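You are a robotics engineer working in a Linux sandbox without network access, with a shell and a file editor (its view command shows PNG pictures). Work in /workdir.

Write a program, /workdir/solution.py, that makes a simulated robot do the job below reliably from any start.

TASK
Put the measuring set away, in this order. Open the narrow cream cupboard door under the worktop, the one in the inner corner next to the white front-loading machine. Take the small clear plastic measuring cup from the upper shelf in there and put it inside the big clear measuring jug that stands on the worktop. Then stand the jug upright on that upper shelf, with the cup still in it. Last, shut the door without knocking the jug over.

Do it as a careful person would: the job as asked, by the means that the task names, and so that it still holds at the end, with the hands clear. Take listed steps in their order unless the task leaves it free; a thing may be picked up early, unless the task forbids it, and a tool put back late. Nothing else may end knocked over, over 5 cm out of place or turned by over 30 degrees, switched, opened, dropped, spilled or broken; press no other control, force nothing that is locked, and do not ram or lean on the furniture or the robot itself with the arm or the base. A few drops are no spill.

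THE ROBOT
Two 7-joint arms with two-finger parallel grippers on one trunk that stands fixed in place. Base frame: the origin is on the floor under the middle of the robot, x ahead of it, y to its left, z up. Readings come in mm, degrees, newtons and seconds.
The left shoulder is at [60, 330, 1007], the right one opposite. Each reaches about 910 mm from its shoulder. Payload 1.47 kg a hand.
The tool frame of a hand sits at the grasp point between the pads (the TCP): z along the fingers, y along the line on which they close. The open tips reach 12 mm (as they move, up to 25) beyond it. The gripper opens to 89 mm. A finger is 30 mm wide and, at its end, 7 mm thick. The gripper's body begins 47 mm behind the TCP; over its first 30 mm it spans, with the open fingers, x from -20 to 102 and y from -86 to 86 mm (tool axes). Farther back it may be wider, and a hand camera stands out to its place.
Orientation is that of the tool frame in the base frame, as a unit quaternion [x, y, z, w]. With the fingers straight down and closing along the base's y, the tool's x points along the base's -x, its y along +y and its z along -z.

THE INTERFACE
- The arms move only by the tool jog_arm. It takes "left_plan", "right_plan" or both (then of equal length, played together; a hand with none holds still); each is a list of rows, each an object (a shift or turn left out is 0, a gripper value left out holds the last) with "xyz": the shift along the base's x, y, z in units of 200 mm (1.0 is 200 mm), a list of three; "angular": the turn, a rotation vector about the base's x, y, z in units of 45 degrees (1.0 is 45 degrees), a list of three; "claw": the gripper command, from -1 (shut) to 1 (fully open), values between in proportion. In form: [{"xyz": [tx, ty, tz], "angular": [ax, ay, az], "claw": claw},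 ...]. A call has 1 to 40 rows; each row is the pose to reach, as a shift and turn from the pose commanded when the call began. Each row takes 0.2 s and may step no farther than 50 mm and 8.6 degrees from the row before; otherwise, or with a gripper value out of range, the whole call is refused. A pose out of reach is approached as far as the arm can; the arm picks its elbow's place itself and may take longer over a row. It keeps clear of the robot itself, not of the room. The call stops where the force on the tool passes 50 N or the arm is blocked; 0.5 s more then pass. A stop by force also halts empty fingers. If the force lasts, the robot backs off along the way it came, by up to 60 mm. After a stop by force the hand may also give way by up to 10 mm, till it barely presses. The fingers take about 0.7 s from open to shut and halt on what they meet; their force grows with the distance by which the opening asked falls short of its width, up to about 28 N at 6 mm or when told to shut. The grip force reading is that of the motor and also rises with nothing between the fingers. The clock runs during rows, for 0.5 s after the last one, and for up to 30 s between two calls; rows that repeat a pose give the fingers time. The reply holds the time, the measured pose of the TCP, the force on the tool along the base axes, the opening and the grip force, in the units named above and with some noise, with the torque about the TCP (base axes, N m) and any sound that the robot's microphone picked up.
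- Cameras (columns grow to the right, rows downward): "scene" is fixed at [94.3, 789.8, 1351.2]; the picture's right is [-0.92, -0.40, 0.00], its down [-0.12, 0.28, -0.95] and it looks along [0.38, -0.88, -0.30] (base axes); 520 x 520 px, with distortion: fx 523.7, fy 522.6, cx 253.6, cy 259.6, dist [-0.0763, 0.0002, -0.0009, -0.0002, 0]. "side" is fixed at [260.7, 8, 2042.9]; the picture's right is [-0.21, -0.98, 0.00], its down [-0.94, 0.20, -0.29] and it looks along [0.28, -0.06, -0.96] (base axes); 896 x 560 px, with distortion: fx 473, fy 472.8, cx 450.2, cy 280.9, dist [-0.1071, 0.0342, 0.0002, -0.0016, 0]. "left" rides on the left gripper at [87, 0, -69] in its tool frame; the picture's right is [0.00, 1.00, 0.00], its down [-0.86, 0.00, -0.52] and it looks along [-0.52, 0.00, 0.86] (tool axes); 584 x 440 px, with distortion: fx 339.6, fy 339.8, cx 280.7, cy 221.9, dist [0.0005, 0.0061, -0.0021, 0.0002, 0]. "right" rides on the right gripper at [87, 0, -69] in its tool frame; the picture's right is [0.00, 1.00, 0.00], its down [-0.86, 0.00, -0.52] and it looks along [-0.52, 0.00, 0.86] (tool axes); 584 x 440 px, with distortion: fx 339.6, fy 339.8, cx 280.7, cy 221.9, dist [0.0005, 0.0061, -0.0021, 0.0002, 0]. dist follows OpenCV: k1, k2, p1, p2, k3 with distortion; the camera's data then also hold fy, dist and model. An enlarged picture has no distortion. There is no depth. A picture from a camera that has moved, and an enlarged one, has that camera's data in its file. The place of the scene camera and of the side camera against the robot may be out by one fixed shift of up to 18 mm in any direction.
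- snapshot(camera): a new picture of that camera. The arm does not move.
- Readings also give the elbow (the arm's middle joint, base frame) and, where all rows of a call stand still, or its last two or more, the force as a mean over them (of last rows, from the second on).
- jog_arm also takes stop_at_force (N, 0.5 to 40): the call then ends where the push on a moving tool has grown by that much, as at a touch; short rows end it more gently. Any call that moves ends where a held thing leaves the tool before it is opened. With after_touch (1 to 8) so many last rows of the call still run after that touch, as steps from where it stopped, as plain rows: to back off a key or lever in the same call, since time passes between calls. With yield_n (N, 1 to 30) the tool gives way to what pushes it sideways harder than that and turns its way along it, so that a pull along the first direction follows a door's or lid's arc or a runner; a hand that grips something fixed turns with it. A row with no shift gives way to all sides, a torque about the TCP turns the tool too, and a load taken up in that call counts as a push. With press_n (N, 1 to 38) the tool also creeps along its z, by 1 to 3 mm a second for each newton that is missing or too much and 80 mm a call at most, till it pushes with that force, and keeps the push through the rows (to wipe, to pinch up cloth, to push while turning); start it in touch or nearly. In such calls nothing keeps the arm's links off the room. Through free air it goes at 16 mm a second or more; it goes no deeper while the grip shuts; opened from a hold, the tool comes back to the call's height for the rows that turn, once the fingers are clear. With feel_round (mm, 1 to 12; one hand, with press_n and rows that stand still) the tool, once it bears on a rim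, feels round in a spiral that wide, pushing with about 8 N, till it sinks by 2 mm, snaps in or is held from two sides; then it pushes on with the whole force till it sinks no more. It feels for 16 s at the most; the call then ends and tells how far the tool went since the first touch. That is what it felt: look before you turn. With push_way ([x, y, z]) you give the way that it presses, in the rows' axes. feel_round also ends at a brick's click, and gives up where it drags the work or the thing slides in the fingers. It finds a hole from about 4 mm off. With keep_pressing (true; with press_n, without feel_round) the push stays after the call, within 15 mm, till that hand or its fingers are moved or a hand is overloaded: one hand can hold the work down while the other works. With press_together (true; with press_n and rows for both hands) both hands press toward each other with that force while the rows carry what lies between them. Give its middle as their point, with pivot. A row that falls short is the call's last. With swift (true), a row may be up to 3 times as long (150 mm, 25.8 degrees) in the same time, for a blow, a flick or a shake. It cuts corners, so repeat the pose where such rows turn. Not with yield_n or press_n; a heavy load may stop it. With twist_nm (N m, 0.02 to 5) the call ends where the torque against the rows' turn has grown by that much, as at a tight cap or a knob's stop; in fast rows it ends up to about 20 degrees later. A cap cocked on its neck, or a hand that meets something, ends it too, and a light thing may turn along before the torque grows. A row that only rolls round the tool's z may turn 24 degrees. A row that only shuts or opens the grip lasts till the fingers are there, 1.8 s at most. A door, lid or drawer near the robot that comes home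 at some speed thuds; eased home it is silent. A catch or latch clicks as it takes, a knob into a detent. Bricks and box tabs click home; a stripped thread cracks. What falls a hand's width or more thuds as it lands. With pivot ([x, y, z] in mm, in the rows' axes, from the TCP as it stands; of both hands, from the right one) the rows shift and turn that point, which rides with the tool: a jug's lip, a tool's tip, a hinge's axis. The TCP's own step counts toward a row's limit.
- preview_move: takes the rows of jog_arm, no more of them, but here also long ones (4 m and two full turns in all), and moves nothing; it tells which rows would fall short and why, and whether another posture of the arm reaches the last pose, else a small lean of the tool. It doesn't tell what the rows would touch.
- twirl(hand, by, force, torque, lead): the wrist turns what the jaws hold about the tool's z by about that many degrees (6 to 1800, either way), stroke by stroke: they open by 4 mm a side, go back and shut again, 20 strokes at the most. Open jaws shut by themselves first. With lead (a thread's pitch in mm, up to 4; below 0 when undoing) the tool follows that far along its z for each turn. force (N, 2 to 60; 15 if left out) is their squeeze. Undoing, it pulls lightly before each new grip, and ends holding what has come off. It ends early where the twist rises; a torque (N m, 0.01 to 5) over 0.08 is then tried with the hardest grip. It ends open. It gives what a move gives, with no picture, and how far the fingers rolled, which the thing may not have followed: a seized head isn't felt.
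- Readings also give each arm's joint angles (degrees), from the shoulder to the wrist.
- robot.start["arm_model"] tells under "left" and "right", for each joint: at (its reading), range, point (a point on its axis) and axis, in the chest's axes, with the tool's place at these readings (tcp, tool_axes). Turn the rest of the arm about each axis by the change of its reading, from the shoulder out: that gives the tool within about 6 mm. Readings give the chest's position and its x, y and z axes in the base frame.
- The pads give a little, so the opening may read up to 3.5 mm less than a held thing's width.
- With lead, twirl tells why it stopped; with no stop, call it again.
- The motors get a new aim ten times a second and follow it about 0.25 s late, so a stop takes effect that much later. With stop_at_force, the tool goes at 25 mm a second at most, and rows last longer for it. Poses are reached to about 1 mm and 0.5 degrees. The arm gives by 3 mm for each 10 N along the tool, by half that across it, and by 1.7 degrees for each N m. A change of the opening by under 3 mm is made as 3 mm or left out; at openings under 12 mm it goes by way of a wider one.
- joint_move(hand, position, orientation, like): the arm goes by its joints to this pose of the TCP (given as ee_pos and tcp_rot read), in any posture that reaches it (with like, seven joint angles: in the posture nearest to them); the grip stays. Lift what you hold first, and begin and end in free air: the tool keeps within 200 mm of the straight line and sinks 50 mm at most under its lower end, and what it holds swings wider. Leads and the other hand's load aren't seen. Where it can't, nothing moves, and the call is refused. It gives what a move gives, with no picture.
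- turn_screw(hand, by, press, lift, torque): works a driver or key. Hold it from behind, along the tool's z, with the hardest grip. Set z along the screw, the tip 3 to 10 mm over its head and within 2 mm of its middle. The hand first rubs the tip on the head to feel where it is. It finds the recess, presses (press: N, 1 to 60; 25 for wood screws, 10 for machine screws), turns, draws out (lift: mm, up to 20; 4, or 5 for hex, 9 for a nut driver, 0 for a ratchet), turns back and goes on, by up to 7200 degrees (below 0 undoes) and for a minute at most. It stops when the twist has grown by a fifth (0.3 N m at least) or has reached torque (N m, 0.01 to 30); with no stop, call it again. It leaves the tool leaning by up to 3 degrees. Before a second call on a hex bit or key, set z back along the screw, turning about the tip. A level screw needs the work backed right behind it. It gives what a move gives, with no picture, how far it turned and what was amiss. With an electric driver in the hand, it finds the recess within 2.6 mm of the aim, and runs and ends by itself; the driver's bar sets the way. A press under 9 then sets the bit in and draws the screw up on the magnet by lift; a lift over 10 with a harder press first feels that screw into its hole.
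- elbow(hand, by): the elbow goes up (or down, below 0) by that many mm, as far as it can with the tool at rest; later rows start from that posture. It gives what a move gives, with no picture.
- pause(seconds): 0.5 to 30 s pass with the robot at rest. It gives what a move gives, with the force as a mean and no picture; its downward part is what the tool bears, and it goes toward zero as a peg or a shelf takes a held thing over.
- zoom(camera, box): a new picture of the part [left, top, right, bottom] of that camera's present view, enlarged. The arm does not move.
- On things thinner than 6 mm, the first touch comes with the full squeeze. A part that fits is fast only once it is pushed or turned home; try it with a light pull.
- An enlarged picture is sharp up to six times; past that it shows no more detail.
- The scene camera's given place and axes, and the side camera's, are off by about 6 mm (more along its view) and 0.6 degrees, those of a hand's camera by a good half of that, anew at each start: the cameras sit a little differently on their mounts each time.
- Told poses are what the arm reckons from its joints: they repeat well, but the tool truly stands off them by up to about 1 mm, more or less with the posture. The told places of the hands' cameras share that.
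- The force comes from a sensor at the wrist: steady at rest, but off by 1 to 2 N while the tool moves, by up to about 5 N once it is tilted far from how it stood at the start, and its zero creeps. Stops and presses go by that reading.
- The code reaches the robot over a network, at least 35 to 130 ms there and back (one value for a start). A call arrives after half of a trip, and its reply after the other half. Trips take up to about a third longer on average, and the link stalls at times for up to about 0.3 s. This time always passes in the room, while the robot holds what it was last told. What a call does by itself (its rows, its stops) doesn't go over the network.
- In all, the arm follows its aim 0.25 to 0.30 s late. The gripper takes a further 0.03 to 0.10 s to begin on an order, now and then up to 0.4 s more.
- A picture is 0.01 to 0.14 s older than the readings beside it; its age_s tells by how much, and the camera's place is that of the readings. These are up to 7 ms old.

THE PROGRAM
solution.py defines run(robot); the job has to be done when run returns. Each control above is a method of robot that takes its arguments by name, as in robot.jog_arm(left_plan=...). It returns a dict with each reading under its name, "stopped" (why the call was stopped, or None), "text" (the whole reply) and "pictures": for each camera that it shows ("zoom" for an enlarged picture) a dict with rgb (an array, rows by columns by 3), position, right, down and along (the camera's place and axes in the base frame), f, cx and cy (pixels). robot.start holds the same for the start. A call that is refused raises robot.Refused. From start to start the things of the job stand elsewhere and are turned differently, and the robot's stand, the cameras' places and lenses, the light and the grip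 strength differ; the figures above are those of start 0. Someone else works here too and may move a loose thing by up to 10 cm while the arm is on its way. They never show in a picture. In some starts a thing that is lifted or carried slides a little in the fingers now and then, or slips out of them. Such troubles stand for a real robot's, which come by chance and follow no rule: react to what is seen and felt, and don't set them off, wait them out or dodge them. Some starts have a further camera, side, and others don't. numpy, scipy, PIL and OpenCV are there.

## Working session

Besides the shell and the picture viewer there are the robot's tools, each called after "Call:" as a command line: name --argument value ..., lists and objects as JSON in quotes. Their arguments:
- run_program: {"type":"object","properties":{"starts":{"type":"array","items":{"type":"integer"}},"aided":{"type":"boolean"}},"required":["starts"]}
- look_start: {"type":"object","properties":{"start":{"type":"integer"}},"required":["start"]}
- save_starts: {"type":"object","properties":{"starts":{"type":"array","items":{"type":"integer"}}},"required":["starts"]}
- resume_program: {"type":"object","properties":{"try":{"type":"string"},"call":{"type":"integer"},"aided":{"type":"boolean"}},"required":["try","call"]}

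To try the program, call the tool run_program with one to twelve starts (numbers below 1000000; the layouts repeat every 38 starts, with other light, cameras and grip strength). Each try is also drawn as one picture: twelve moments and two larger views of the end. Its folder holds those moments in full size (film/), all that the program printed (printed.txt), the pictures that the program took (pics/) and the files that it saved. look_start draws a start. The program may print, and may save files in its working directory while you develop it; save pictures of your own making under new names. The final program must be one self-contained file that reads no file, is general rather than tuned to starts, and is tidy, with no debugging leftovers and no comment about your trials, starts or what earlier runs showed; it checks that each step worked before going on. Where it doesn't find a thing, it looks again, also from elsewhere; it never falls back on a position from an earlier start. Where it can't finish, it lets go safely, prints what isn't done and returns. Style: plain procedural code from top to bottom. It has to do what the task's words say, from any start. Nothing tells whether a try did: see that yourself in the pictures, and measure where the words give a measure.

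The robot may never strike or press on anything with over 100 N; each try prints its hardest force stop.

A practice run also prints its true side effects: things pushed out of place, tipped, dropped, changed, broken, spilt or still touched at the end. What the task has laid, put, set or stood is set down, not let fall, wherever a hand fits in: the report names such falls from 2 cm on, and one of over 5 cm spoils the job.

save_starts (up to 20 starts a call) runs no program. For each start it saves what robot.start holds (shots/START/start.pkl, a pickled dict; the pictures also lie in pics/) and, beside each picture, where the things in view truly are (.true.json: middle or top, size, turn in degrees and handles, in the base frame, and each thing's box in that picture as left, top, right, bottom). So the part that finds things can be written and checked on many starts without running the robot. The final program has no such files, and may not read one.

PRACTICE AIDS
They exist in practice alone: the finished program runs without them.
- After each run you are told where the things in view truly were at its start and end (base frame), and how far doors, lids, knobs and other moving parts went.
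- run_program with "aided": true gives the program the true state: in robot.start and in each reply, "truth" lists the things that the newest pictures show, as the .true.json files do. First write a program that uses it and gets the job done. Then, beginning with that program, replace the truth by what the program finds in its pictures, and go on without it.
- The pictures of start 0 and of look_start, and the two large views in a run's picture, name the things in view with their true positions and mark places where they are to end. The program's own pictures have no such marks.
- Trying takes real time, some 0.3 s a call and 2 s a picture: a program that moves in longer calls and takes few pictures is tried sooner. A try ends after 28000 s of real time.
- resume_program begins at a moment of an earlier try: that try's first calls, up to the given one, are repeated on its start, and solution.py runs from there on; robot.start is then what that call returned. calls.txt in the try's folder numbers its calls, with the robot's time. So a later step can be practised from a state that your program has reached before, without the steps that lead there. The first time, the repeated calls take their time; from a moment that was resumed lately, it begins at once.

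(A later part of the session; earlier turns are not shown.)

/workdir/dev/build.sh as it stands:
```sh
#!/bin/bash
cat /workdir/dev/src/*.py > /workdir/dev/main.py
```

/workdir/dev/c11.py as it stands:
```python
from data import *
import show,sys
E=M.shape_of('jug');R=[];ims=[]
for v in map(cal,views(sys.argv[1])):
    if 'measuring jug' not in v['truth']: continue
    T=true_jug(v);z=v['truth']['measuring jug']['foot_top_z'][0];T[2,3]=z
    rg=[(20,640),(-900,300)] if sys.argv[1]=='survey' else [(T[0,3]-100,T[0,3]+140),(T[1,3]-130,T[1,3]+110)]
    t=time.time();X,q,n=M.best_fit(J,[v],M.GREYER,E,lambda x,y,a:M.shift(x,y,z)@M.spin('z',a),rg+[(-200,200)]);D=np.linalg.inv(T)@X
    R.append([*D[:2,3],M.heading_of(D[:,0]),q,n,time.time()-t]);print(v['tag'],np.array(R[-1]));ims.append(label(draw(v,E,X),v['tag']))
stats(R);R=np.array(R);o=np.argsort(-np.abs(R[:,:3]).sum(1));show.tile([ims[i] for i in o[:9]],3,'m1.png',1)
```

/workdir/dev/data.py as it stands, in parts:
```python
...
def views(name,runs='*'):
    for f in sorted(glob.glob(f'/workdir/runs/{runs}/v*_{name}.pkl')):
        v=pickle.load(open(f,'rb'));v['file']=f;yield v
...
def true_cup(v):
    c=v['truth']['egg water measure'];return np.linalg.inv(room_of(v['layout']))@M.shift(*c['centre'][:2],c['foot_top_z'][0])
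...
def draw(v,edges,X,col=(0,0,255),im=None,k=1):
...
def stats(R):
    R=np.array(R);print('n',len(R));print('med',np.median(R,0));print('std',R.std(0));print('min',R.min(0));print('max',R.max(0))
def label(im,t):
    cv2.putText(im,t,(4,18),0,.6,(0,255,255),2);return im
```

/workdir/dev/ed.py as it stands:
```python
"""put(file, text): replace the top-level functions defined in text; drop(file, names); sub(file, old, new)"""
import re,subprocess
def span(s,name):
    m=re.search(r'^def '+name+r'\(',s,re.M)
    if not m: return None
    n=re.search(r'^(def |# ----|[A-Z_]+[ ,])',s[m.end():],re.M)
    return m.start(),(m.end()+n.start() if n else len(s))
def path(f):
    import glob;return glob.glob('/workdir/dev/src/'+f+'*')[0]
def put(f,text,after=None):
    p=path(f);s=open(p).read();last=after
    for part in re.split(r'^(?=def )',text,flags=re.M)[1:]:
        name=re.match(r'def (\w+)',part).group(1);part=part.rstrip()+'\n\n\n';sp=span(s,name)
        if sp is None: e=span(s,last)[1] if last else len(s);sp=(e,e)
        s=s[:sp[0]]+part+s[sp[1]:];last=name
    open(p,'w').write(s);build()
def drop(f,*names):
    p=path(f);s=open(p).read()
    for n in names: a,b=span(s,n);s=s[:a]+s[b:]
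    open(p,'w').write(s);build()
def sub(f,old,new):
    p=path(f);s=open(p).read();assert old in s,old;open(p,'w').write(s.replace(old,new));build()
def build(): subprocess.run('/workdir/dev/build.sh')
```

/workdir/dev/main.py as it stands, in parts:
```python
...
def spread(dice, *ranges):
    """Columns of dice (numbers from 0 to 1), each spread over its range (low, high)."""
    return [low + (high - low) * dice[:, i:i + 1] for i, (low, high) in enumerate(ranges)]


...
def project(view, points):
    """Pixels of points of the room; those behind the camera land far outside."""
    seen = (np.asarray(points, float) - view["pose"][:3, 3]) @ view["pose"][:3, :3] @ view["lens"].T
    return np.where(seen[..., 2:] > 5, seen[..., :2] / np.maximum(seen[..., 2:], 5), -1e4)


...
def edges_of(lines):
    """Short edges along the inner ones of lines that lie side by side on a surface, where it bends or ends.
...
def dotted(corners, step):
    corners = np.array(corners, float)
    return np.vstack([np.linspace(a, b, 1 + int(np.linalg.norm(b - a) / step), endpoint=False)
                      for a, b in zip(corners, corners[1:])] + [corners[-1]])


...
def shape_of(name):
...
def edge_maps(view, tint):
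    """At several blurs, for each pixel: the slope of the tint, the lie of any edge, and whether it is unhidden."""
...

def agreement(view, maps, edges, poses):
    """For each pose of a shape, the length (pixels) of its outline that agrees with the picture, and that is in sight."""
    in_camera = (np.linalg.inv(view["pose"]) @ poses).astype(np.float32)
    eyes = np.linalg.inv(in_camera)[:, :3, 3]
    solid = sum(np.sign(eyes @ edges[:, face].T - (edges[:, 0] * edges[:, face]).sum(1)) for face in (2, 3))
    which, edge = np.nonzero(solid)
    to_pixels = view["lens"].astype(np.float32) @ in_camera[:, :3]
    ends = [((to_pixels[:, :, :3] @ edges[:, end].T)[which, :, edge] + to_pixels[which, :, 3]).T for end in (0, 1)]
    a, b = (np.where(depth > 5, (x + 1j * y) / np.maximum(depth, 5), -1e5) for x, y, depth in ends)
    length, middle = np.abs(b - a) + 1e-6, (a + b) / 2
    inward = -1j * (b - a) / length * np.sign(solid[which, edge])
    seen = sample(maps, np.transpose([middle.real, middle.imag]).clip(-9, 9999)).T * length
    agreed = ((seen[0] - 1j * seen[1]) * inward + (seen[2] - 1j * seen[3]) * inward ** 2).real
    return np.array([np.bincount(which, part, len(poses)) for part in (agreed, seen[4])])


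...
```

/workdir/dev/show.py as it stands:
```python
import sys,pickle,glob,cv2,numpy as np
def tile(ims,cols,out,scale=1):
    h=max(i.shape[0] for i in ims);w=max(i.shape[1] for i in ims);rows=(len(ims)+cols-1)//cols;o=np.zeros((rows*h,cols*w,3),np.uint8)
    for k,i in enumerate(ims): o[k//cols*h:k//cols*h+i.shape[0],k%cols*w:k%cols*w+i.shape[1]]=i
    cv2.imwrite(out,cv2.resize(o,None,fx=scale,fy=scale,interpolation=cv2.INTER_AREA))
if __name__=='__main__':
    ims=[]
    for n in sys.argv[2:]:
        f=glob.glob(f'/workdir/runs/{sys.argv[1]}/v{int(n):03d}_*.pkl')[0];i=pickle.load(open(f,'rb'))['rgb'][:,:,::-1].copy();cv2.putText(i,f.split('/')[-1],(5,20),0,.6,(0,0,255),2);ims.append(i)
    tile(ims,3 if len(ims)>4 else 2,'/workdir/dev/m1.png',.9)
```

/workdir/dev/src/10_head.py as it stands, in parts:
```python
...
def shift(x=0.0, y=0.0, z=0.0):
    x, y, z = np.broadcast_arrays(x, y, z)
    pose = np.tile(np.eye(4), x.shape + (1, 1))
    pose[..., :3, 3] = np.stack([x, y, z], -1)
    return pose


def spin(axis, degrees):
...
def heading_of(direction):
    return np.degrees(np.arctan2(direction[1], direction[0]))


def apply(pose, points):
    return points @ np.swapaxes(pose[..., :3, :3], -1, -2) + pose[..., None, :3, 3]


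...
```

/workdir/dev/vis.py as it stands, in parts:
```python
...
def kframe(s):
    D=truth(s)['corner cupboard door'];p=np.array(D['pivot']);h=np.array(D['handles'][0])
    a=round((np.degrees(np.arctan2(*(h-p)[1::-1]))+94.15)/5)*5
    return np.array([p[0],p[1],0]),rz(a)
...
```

View /workdir/dev/m1.png

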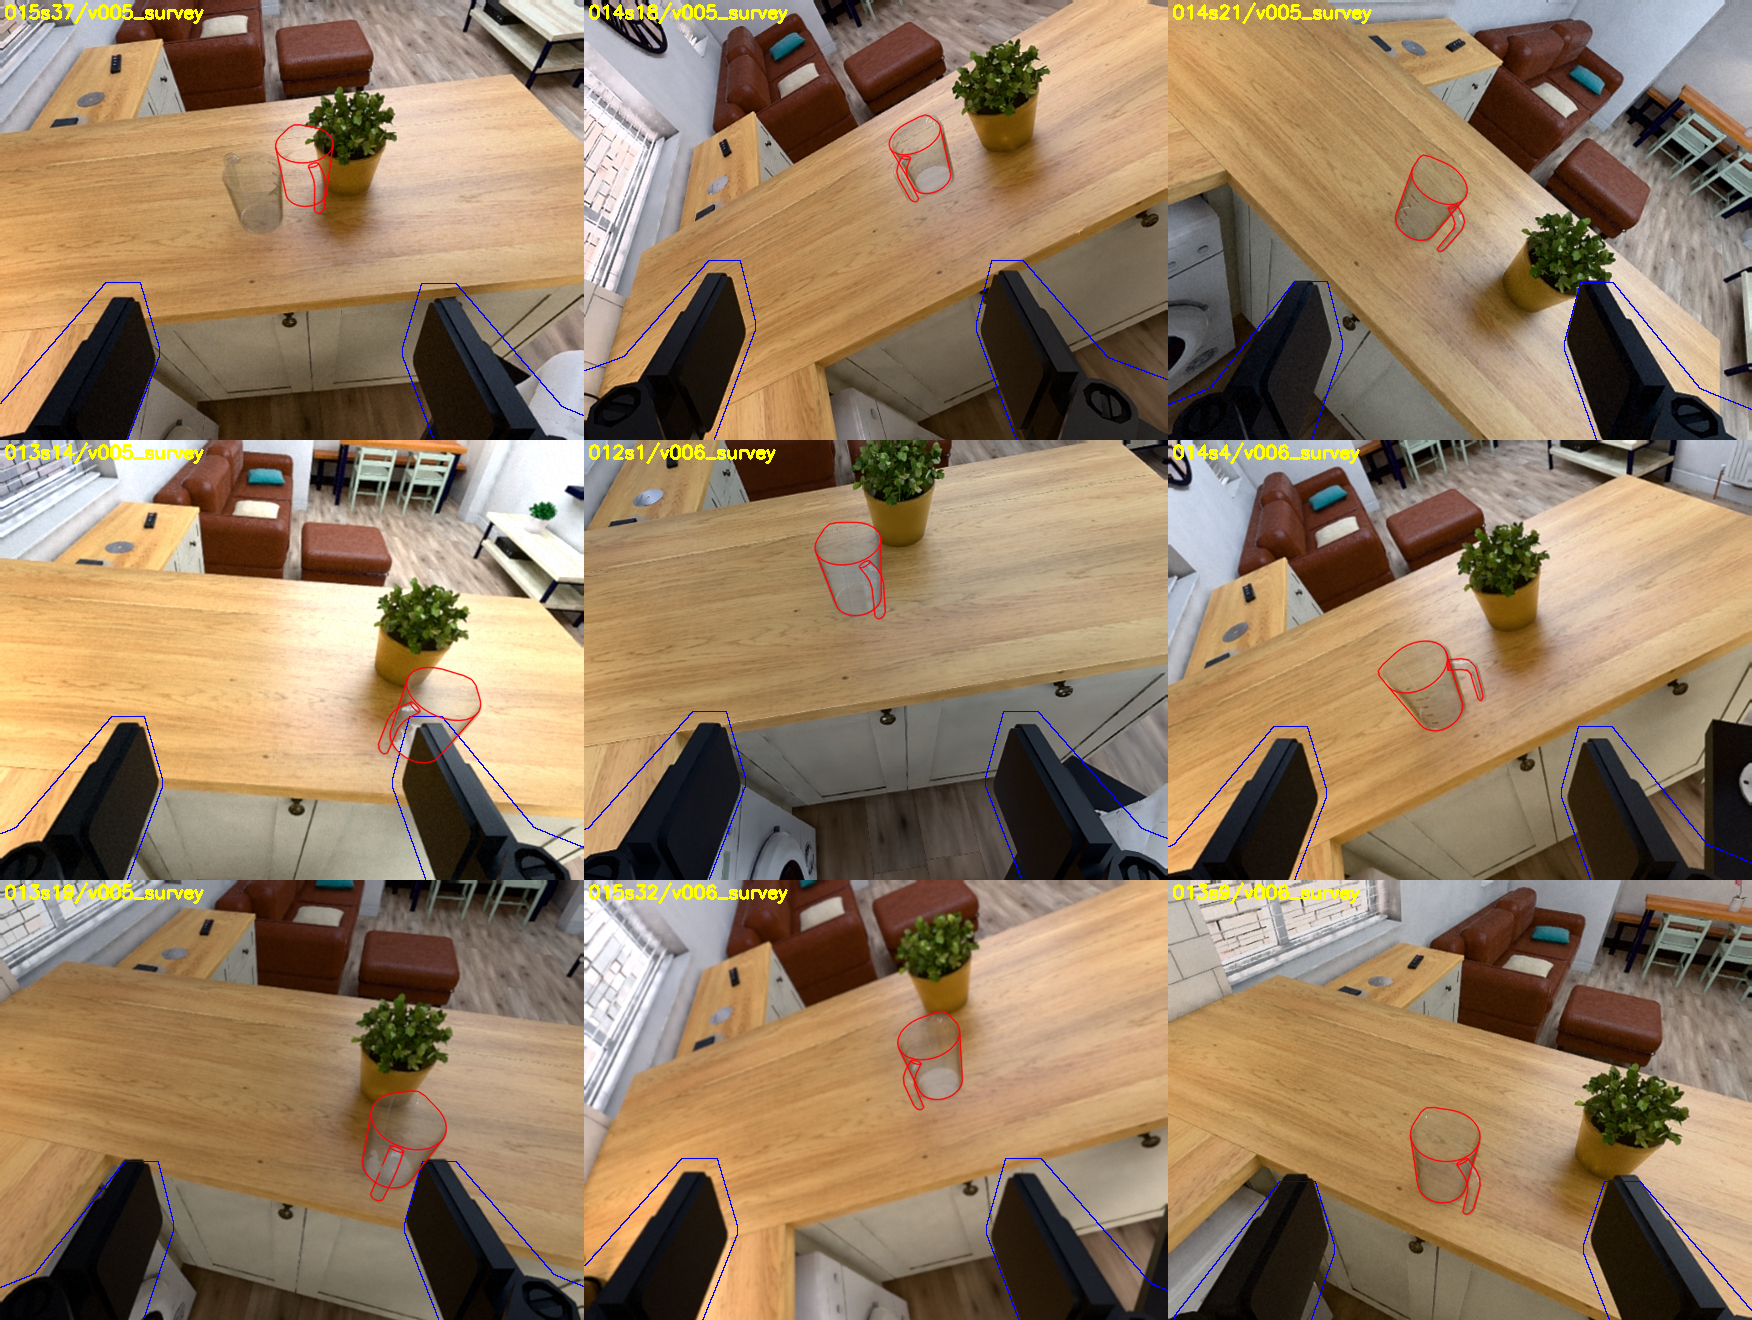

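```bash
cd /workdir/dev; python3 - <<'E'
from ed import *
put('45','''def varied_best(dice, merit, count, radius):
    """The best of the dice; one counts for less with every better one near it."""
    order = np.argsort(-merit)[:800]
    crowd = np.tril(spatial.distance.cdist(dice[order], dice[order]) < radius).sum(1)
    return order[np.argsort(-merit[order] * crowd ** -0.3, kind="stable")[:count]]


def best_fit(job, views, tint, edges, poses_of, ranges):
    """Search the ranges, their middles most, for the numbers whose pose lays a shape best on the pictures.

    Gives that pose, how well its outline agrees with the pictures, and how many pixels of it are in sight.
    """
    random, maps = job["random"], [edge_maps(view, tint) for view in views]
    dice = 0.5 + random.uniform(-0.5, 0.5, (8000, 1, len(ranges))) * random.uniform(0, 5, (8000, 1, 1)).clip(0, 1)
    for level, blur in enumerate(BLURS):
        for _ in range(8):
            poses = poses_of(*spread(dice.reshape(-1, len(ranges)), *ranges))[:, 0]
            agreed, in_sight = sum(agreement(view, its[level], edges, poses) for view, its in zip(views, maps))
            merit = (agreed / np.sqrt(in_sight + 30)).reshape(dice.shape[:2])
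            best = dice[np.arange(len(dice)), merit.argmax(1)]
            best = best[varied_best(best, merit.max(1), 96 >> level, blur / 50)]
            best[-1] = 0.5
            size = len(best), 8 << level
            steps = random.normal(size=(*size, len(ranges))) * blur * 10 ** random.uniform(-3.2, -1.4, (*size, 1))
            steps += random.uniform(-0.6, 0.6, steps.shape) * (random.random(steps.shape) < 0.06)
            steps += (random.choice(best, size) - best[:, None]) * random.uniform(-2, 0.6, (*size, 1)).clip(0)
            steps[:, 0] = 0
            dice = 1 - np.abs(1 - np.abs(best[:, None] + steps))
    best = np.argmax(merit)
    return poses[best], agreed[best] / (in_sight[best] + 30), in_sight[best]
''',after='agreement')
E
cat > c16.py <<'E'
from data import *
import show,sys
E=M.shape_of('cup');R=[];ims=[]
for v in map(cal,views(sys.argv[1])):
    if 'egg water measure' not in v['truth']: continue
    T=true_cup(v);z=T[2,3];tint=M.YELLOWER if z>900 else M.UNTINTED
    if v['truth']['egg water measure']['tilt']>10: continue
    rg=[(75,540),(-335,-35)] if z<900 else [(T[0,3]-100,T[0,3]+140),(T[1,3]-130,T[1,3]+110)]
    t=time.time();X,q,n=M.best_fit(J,[v],tint,E,lambda x,y:M.shift(x,y,z),rg)
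    w=dict(v);w['unhidden']=v['unhidden'].copy();cv2.fillConvexPoly(w['unhidden'],cv2.convexHull(M.project(v,M.apply(T,(E[:,0]-[0,0,37])*1.2+[0,0,37])).astype(int)),0)
    _,q2,n2=M.best_fit(J,[w],tint,E,lambda x,y:M.shift(x,y,z),rg)
    R.append([*(X-T)[:2,3],z,q,n,q*n**.5,q2,n2,q2*n2**.5]);print(v['tag'],np.array(R[-1]));ims.append(label(draw(v,E,X),v['tag']))
stats(R);R=np.array(R);o=np.argsort(-np.abs(R[:,:2]).sum(1));show.tile([ims[i] for i in o[:6]],3,sys.argv[2],1)
E
(OMP_NUM_THREADS=1 python3 c16.py cupnear m2.png > /tmp/a.txt; OMP_NUM_THREADS=1 python3 c16.py cupfar /tmp/x.png | tail -5 >> /tmp/a.txt) & OMP_NUM_THREADS=1 python3 c11.py survey | tail -6; OMP_NUM_THREADS=1 python3 c16.py shelf /tmp/y.png | tail -5; OMP_NUM_THREADS=1 python3 c16.py shelfzoom m1.png; wait; cat /tmp/a.txt
```

```text
015s37/v005_survey [ -14.68 -130.42  156.36    0.36  427.93    0.87]
n 37
med [ -0.84  -0.65  -0.02   0.63 482.68   0.86]
std [ 4.27 21.47 25.39  0.17 55.71  0.04]
min [ -14.68 -130.42   -1.38    0.36  226.75    0.76]
max [  4.97   6.95 156.36   1.   548.49   0.95]
n 37
med [ -0.72  -3.24 533.     0.34 154.67   4.22   0.18 108.02   1.88]
std [10.3   5.26  0.    0.03 19.83  0.51  0.08 58.75  0.32]
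min [-15.59  -7.68 533.     0.28 126.85   3.2    0.11  32.4    1.49]
max [ 35.8    9.84 533.     0.41 210.92   5.54   0.39 208.95   3.19]
012s1/v029_shelfzoom [ -3.03  -5.64 533.     0.38 308.11   6.61   0.14 328.85   2.48]
013s10/v028_shelfzoom [ -1.12  -5.84 533.     0.4  255.25   6.45   0.48  61.64   3.8 ]
013s13/v029_shelfzoom [ -1.16  -5.09 533.     0.43 267.22   7.03   0.22 157.69   2.78]
013s14/v028_shelfzoom [ 27.82   6.33 533.     0.37 248.95   5.83   0.33 110.49   3.48]
013s19/v029_shelfzoom [ -1.15   0.3  533.     0.39 253.5    6.15   0.25 188.57   3.38]
013s2/v031_shelfzoom [  1.25  -4.97 533.     0.4  274.19   6.59   0.36  89.8    3.41]
013s22/v028_shelfzoom [  3.41   1.19 533.     0.4  316.66   7.15   0.14 332.99   2.48]
013s26/v029_shelfzoom [ -2.4   -1.14 533.     0.35 322.13   6.35   0.4   95.59   3.92]
013s3/v029_shelfzoom [  3.25   0.96 533.     0.37 291.13   6.35   0.12 245.99   1.88]
013s30/v028_shelfzoom [ -0.11  -2.89 533.     0.35 290.45   5.99   0.15 228.27   2.21]
013s6/v029_shelfzoom [  5.8   -1.13 533.     0.44 268.92   7.16   0.43  71.04   3.64]
013s8/v028_shelfzoom [ -4.02  -3.55 533.     0.39 286.78   6.56   0.14 254.27   2.23]
013s9/v030_shelfzoom [ -6.55   0.28 533.     0.39 278.77   6.54   0.45  82.6    4.11]
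014s11/v030_shelfzoom [  0.08  -0.2  533.     0.45 381.     8.84   0.15 248.61   2.38]
014s12/v030_shelfzoom [ -4.37  -0.8  533.     0.38 261.27   6.16   0.47  70.67   3.93]
014s15/v029_shelfzoom [  5.63  -2.83 533.     0.41 322.7    7.38   0.13 247.64   2.09]
014s16/v029_shelfzoom [-10.37  -7.01 533.     0.39 269.74   6.43   0.44  84.1    4.06]
014s17/v032_shelfzoom [  0.98   3.59 533.     0.35 326.84   6.34   0.35  60.14   2.72]
014s18/v029_shelfzoom [ -3.89  -1.39 533.     0.38 256.88   6.01   0.48  83.76   4.42]
014s20/v030_shelfzoom [  0.96  -1.72 533.     0.4  312.34   7.15   0.14 308.75   2.47]
014s21/v030_shelfzoom [  2.19   7.15 533.     0.36 342.92   6.7    0.38  63.68   3.07]
014s23/v029_shelfzoom [ 38.41  -5.45 533.     0.39 257.65   6.26   0.44  78.3    3.94]
014s4/v030_shelfzoom [ -2.91  -2.46 533.     0.41 343.8    7.69   0.13 344.23   2.41]
014s5/v029_shelfzoom [  2.84  -6.71 533.     0.4  285.91   6.74   0.44  88.06   4.1 ]
014s7/v029_shelfzoom [  3.16  -1.6  533.     0.38 275.58   6.24   0.13 246.77   1.98]
015s24/v029_shelfzoom [  2.44  -0.46 533.     0.4  366.03   7.6    0.43 105.92   4.45]
015s25/v030_shelfzoom [ -7.14  -4.91 533.     0.41 280.02   6.9    0.25  48.64   1.77]
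015s27/v029_shelfzoom [ -2.61  -1.89 533.     0.39 254.32   6.19   0.19  99.2    1.91]
015s28/v029_shelfzoom [ 12.71   5.74 533.     0.41 284.83   6.91   0.15 332.6    2.76]
015s29/v029_shelfzoom [  1.71   0.71 533.     0.39 359.35   7.37   0.43  69.43   3.58]
015s31/v029_shelfzoom [  0.1   -5.65 533.     0.47 277.71   7.8    0.47  79.28   4.15]
015s32/v032_shelfzoom [-15.18   3.28 533.     0.37 302.48   6.36   0.18 257.09   2.92]
015s33/v029_shelfzoom [ -1.2    4.41 533.     0.42 341.11   7.74   0.46  81.03   4.1 ]
015s34/v029_shelfzoom [  5.06  -1.06 533.     0.43 337.05   7.8    0.11 374.87   2.14]
015s35/v029_shelfzoom [ -4.12  -5.67 533.     0.38 268.37   6.26   0.14 362.18   2.76]
015s36/v030_shelfzoom [  3.02   3.19 533.     0.37 308.54   6.46   0.42  80.7    3.76]
015s37/v029_shelfzoom [  0.69  -3.   533.     0.31 327.7    5.63   0.12 257.61   1.89]
n 37
med [  0.1   -1.39 533.     0.39 286.78   6.56   0.25 105.92   2.92]
std [  9.06   3.72   0.     0.03  35.05   0.67   0.14 106.9    0.84]
min [-15.18  -7.01 533.     0.31 248.95   5.63   0.11  48.64   1.77]
max [ 38.41   7.15 533.     0.47 381.     8.84   0.48 374.87   4.45]
016s11/v053_cupnear [ 95.09   1.61 533.     0.17 265.27   2.85   0.21 233.05   3.23]
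016s11/v055_cupnear [  0.78  -3.5  533.     0.19 262.43   3.14   0.17 262.45   2.68]
016s11/v058_cupnear [  3.07   0.41 533.     0.2  355.58   3.77   0.25 268.37   4.13]
016s11/v060_cupnear [153.25 -41.45 533.     0.21 260.46   3.31   0.21 260.47   3.31]
016s11/v088_cupnear [  2.68  -3.05 533.     0.43 518.76   9.78   0.18 417.39   3.76]
016s11/v115_cupnear [  1.59  -2.44 936.     0.79 407.65  16.01   0.26 372.91   5.03]
016s4/v036_cupnear [ -0.24  -2.74 533.     0.36 409.68   7.32   0.32 148.92   3.86]
016s4/v043_cupnear [  0.84  -0.6  533.     0.33 416.77   6.75   0.21 306.67   3.69]
016s4/v072_cupnear [  0.32  -1.79 936.     0.91 403.78  18.33   0.3  150.07   3.7 ]
020s1/v025_cupnear [  2.25  -1.77 533.     0.36 472.92   7.84   0.16 238.77   2.45]
020s1/v041_cupnear [  1.5   -1.69 936.     0.87 301.5   15.05   0.34 355.38   6.48]
020s1/v048_cupnear [ -0.47  -1.64 936.     0.82 413.86  16.64   0.3  424.83   6.22]
020s15/v112_cupnear [ -1.15  -2.91 533.     0.32 442.2    6.66   0.18 218.76   2.6 ]
020s15/v127_cupnear [ -1.23  -2.23 936.     0.67 315.61  11.96   0.3  108.28   3.12]
020s15/v133_cupnear [  0.93   0.26 936.     0.9  396.35  17.87   0.32 517.51   7.18]
020s15/v149_cupnear [  -4.22   -0.3  1105.      0.35  421.17    7.1     0.4   319.86    7.14]
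020s22/v031_cupnear [  2.02  -2.66 533.     0.47 488.41  10.42   0.16 488.78   3.45]
020s22/v053_cupnear [  0.76  -4.48 936.     0.78 298.39  13.55   0.24 337.98   4.47]
020s22/v059_cupnear [  0.05  -4.28 936.     0.87 404.9   17.49   0.82  71.77   6.94]
020s4/v026_cupnear [ -0.62  -0.91 533.     0.4  566.54   9.62   0.15 484.75   3.21]
020s4/v049_cupnear [  1.22  -1.38 936.     0.75 291.91  12.79   0.29 181.77   3.96]
020s4/v054_cupnear [  0.52  -1.12 936.     0.78 398.91  15.64   0.29 139.64   3.4 ]
022s22/v031_cupnear [  1.43  -2.97 533.     0.45 539.93  10.39   0.17 355.85   3.19]
022s22/v048_cupnear [  0.98  -3.26 936.     0.77 291.06  13.11   0.46 171.64   5.96]
022s22/v053_cupnear [  0.99  -3.1  936.     0.91 353.18  17.09   0.23 456.26   4.99]
022s22/v069_cupnear [  2.02  -2.19 936.     1.02 349.26  19.12   0.24 363.81   4.56]
022s22/v096_cupnear [  0.45  -3.71 936.     0.91 350.8   16.95   0.26 461.29   5.55]
022s22/v115_cupnear [  1.78  -2.73 940.     0.98 235.99  15.01   0.28 305.98   4.97]
022s4/v030_cupnear [ -0.17  -0.89 533.     0.36 518.14   8.26   0.12 527.84   2.73]
022s4/v052_cupnear [  1.21  -2.42 936.     0.66 297.04  11.41   0.28 209.27   4.01]
022s4/v057_cupnear [  1.    -2.49 936.     0.74 391.    14.64   0.21 277.42   3.53]
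022s4/v073_cupnear [  3.19  -1.46 940.     0.8  219.12  11.8    0.29 273.7    4.86]
025s11/v083_cupnear [  2.85  -1.54 533.     0.35 459.3    7.42   0.38 154.     4.77]
025s11/v089_cupnear [  1.79  -1.49 533.     0.35 516.05   7.91   0.2  221.46   2.95]
025s11/v114_cupnear [  1.09  -3.81 936.     0.81 299.34  14.02   0.34 104.17   3.51]
025s11/v119_cupnear [  1.97  -2.29 936.     0.85 367.89  16.24   0.36 196.43   5.03]
025s11/v139_cupnear [  2.99  -1.87 940.     0.87 265.65  14.15   0.34 309.35   5.98]
025s15/v091_cupnear [ -0.28   1.24 533.     0.35 506.91   7.85   0.23 368.02   4.35]
025s15/v109_cupnear [ -1.48  -1.64 936.     0.7  312.79  12.45   0.26 132.21   2.94]
025s15/v116_cupnear [ -0.84  -1.9  936.     0.89 359.3   16.8    0.17 471.6    3.66]
025s15/v131_cupnear [  0.12  -2.1  940.     0.88 249.48  13.95   0.32 209.63   4.63]
025s4/v030_cupnear [  0.36  -0.47 533.     0.35 423.49   7.24   0.14 418.95   2.79]
025s4/v051_cupnear [  1.06  -2.3  936.     0.65 299.52  11.18   0.24 390.61   4.79]
025s4/v070_cupnear [  0.15  -0.83 936.     0.93 375.92  18.03   0.24 496.28   5.26]
025s4/v086_cupnear [  2.2   -1.03 940.     0.85 265.38  13.92   0.35 223.92   5.21]
025s5/v089_cupnear [  1.41  -5.98 533.     0.35 414.03   7.22   0.48  99.46   4.78]
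025s5/v108_cupnear [  0.68  -2.65 936.     0.9  315.79  16.05   0.42 395.9    8.42]
025s5/v114_cupnear [  0.5   -2.93 936.     0.87 400.33  17.37   0.38 377.11   7.37]
025s5/v131_cupnear [  2.93  -1.36 940.     0.99 273.95  16.44   0.32 321.42   5.71]
n 49
med [  0.99  -2.1  936.     0.75 367.89  12.79   0.26 305.98   4.35]
std [ 25.13   5.75 198.7    0.26  87.84   4.52   0.11 124.06   1.42]
min [ -4.22 -41.45 533.     0.17 219.12   2.85   0.12  71.77   2.45]
max [ 153.25    1.61 1105.      1.02  566.54   19.12    0.82  527.84    8.42]
n 37
med [ -0.23  -0.91 533.     0.41 849.91  11.82   0.36 231.87   5.25]
std [  5.27   2.94   0.     0.04  20.64   1.29   0.13 178.69   1.79]
min [-13.85  -6.25 533.     0.32 785.81   9.16   0.09  56.72   2.29]
max [ 12.93   7.22 533.     0.53 886.96  14.94   0.55 834.09   8.12]
```

View /workdir/dev/m1.png

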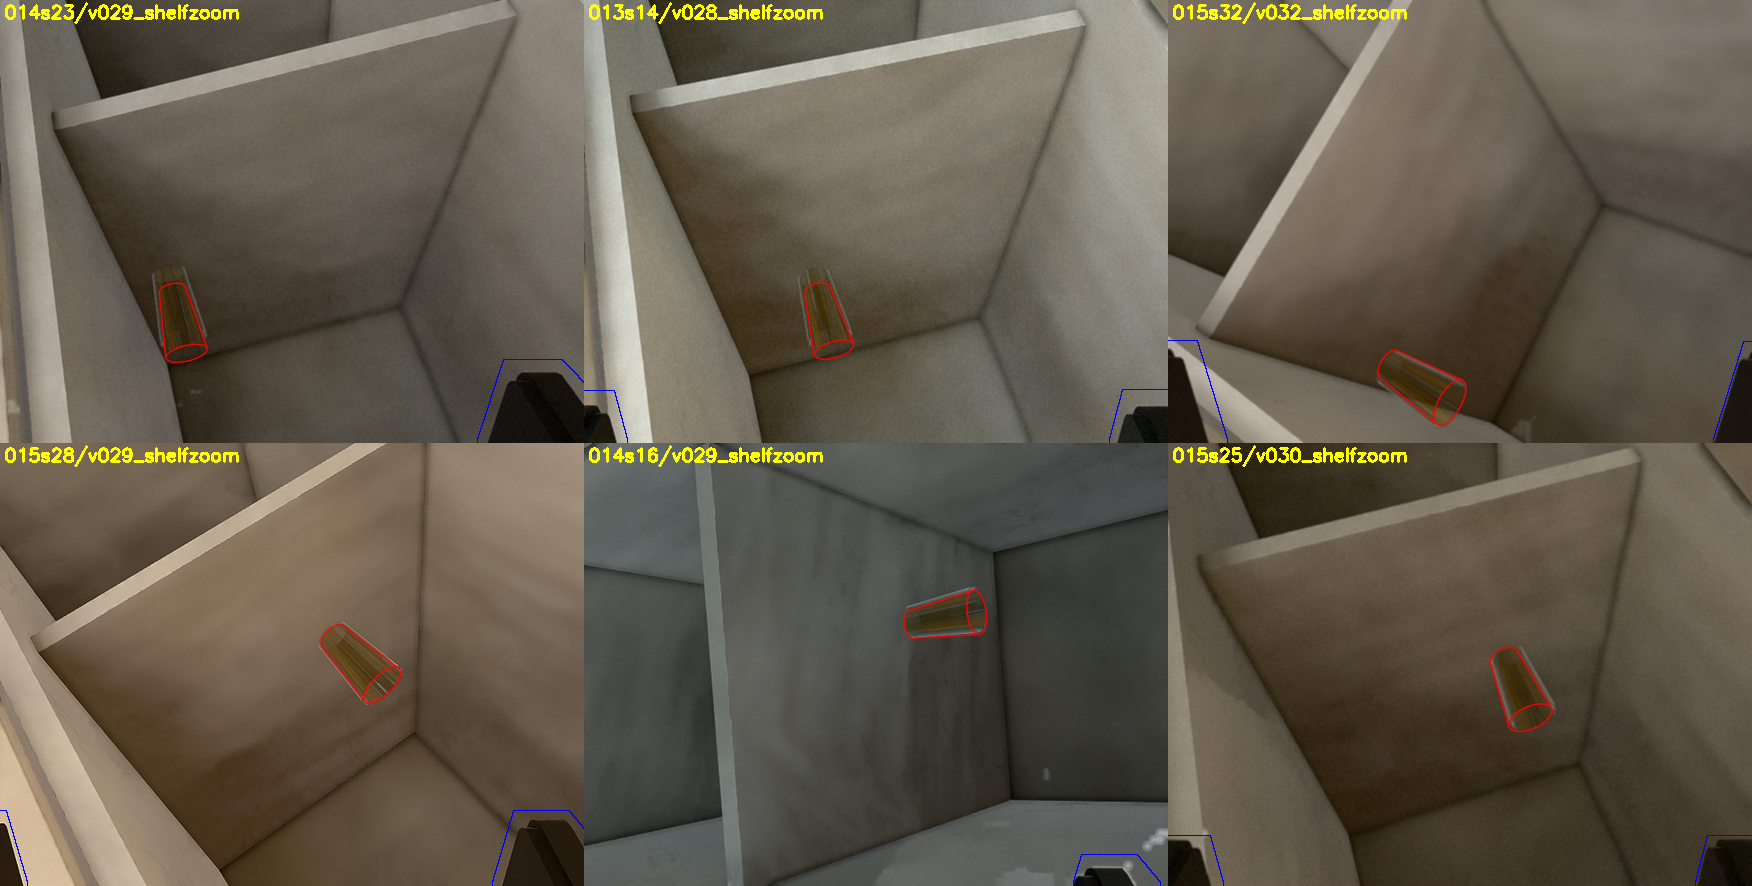

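```bash
cd /workdir/dev; grep -h "TRUE\|EVENT\|layout" /workdir/runs/022_start22/printed.txt | head -9 | cut -c1-170; python3 - <<'E'
from ed import *
sub('45','for part in (agreed, seen[4])])','for part in (agreed, seen[4], length)])')
sub('45','the length (pixels) of its outline that agrees with the picture, and that is in sight.','how many pixels of its outline agree with the picture, are in sight, and there are.')
sub('45','agreed, in_sight = sum(','agreed, in_sight, whole = sum(')
sub('45','merit = (agreed / np.sqrt(in_sight + 30)).reshape(dice.shape[:2])','likely = 1 + 0.15 * np.exp(-35 * ((dice - 0.5) ** 2).sum(2))\n            merit = likely * (agreed / (in_sight + 30) ** 0.25 / (whole + 30) ** 0.25).reshape(likely.shape)')
sub('45','agreed[best] / (in_sight[best] + 30), in_sight[best]','agreed[best] / (in_sight[best] + 30), in_sight[best] / whole[best]')
sub('45','and how many pixels of it are in sight','and what share of it is in sight')
E
cat > c17.py <<'E'
from data import *
import show,sys
def door():
    ls=[M.dotted([(x,-60,M.DOOR_TOP),(x,-M.DOOR_WIDTH,M.DOOR_TOP),(x,-M.DOOR_WIDTH,300)],15) for x in (0,18)]
    a=np.linspace(0,2*np.pi,17);ls.append(np.c_[0*a-23,-331+16.5*np.cos(a),851+16.5*np.sin(a)])
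    return np.vstack([M.edges_of([l.mean(0),l,l]) for l in ls])
E=door();ims=[]
for name in ('ajar','shelf','shut'):
    R=[];I=[]
    for v in list(map(cal,views(name)))[:16]:
        now=v['truth']['corner cupboard door']['now']
        X,q,n=M.best_fit(J,[v],M.UNTINTED,E,lambda a,x,y:M.shift(x,y)@M.spin('z',-a),[(-2,75),(-2,2),(-2,2)])
        R.append([now,-M.heading_of(X[:,0])-now,q,n]);I.append(label(draw(v,E,X),v['tag']))
    stats(R);R=np.array(R);print(R[:,1]);o=np.argsort(-np.abs(R[:,1]));ims+=[I[i] for i in o[[0,1,2,-1]]]
show.tile(ims,4,'m1.png',.75)
R=[]
l=M.dotted([(0,-369.5,885),(0,-369.5,600)],8);E=M.edges_of([l+[0,5,0],l,l])
l2=[l+[0,d,0] for d in (1.2,1.2,-1.2,-1.2)];E=M.edges_of(l2)
for v in map(cal,views('knob')):
    X,q,n=M.best_fit(J,[v],M.DARKER,E,lambda y:M.shift(0,y),[(-20,28)]);R.append([X[1,3],q,n])
stats(R);print(np.array(R)[:,0])
E
OMP_NUM_THREADS=1 python3 c17.py
```

```text
layout 22 {'jug': array([  88.1, -339.2])}
TRUE cupnear jug [ 110.8 -244.   936. ] yaw -174 tilt 0 | cup [ 193.7 -205.1  533. ] yaw 45 tilt 0
TRUE heldcup jug [ 110.8 -244.   936. ] yaw -174 tilt 0 | cup [ 109.6 -533.9 1018. ] yaw 45 tilt 1
TRUE cupnear jug [ 110.8 -244.   936. ] yaw -174 tilt 0 | cup [ 108.9 -534.6  936. ] yaw 45 tilt 0
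TRUE cupnear jug [ 110.8 -244.   936. ] yaw -174 tilt 0 | cup [ 108.9 -534.6  936. ] yaw 45 tilt 0
TRUE jugnear jug [ 110.8 -244.   936. ] yaw -174 tilt 0 | cup [ 101.8 -335.2 1108. ] yaw 45 tilt 19
EVENT moved jug 98
TRUE heldcup jug [ 110.8 -244.   936. ] yaw -174 tilt 0 | cup [ 109.6 -507.  1011. ] yaw 45 tilt 0
TRUE cupnear jug [ 110.8 -244.   936. ] yaw -174 tilt 0 | cup [ 109.6 -507.   936. ] yaw 45 tilt 0
n 16
med [22.    1.06  0.32  0.01]
std [0.12 1.1  0.06 0.18]
min [21.8  -0.72  0.21  0.  ]
max [22.2   2.69  0.42  0.54]
[-0.24 -0.35  1.68 -0.64 -0.1   2.69  1.11 -0.3  -0.72  1.15  2.23  1.01 -0.32  1.22  2.17  1.64]
n 16
med [ 70.2  -68.49   0.51   0.42]
std [2.69 2.82 0.09 0.16]
min [ 59.2  -70.45   0.41   0.27]
max [ 70.8  -57.51   0.72   0.86]
[-70.45 -68.52 -68.74 -68.37 -67.52 -68.17 -69.06 -57.51 -67.97 -69.48 -67.31 -66.03 -69.33 -68.75 -68.46 -68.93]
n 16
med [0.   3.14 0.26 0.35]
std [0.   1.4  0.09 0.13]
min [-0.    0.22  0.16  0.11]
max [-0.    5.61  0.49  0.68]
[1.99 3.16 2.94 3.69 3.13 3.33 5.61 2.2  2.54 2.63 5.49 0.22 3.96 3.55 1.14 4.95]
n 37
med [-0.39  0.97  0.46]
std [1.94 0.21 0.29]
min [-7.76  0.54  0.  ]
max [4.66 1.41 1.  ]
[-1.14  0.6  -0.05  0.67  1.92 -1.57 -0.54  1.24  2.28 -0.55 -0.54 -0.32  4.66 -0.46 -0.37 -0.05 -1.57  1.02 -1.23 -0.39  1.57 -1.16 -3.16 -0.96 -2.38  0.71 -1.58  1.08  1.19  1.24 -1.44 -0.5   1.33
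 -1.63 -0.29 -2.24 -7.76]
```

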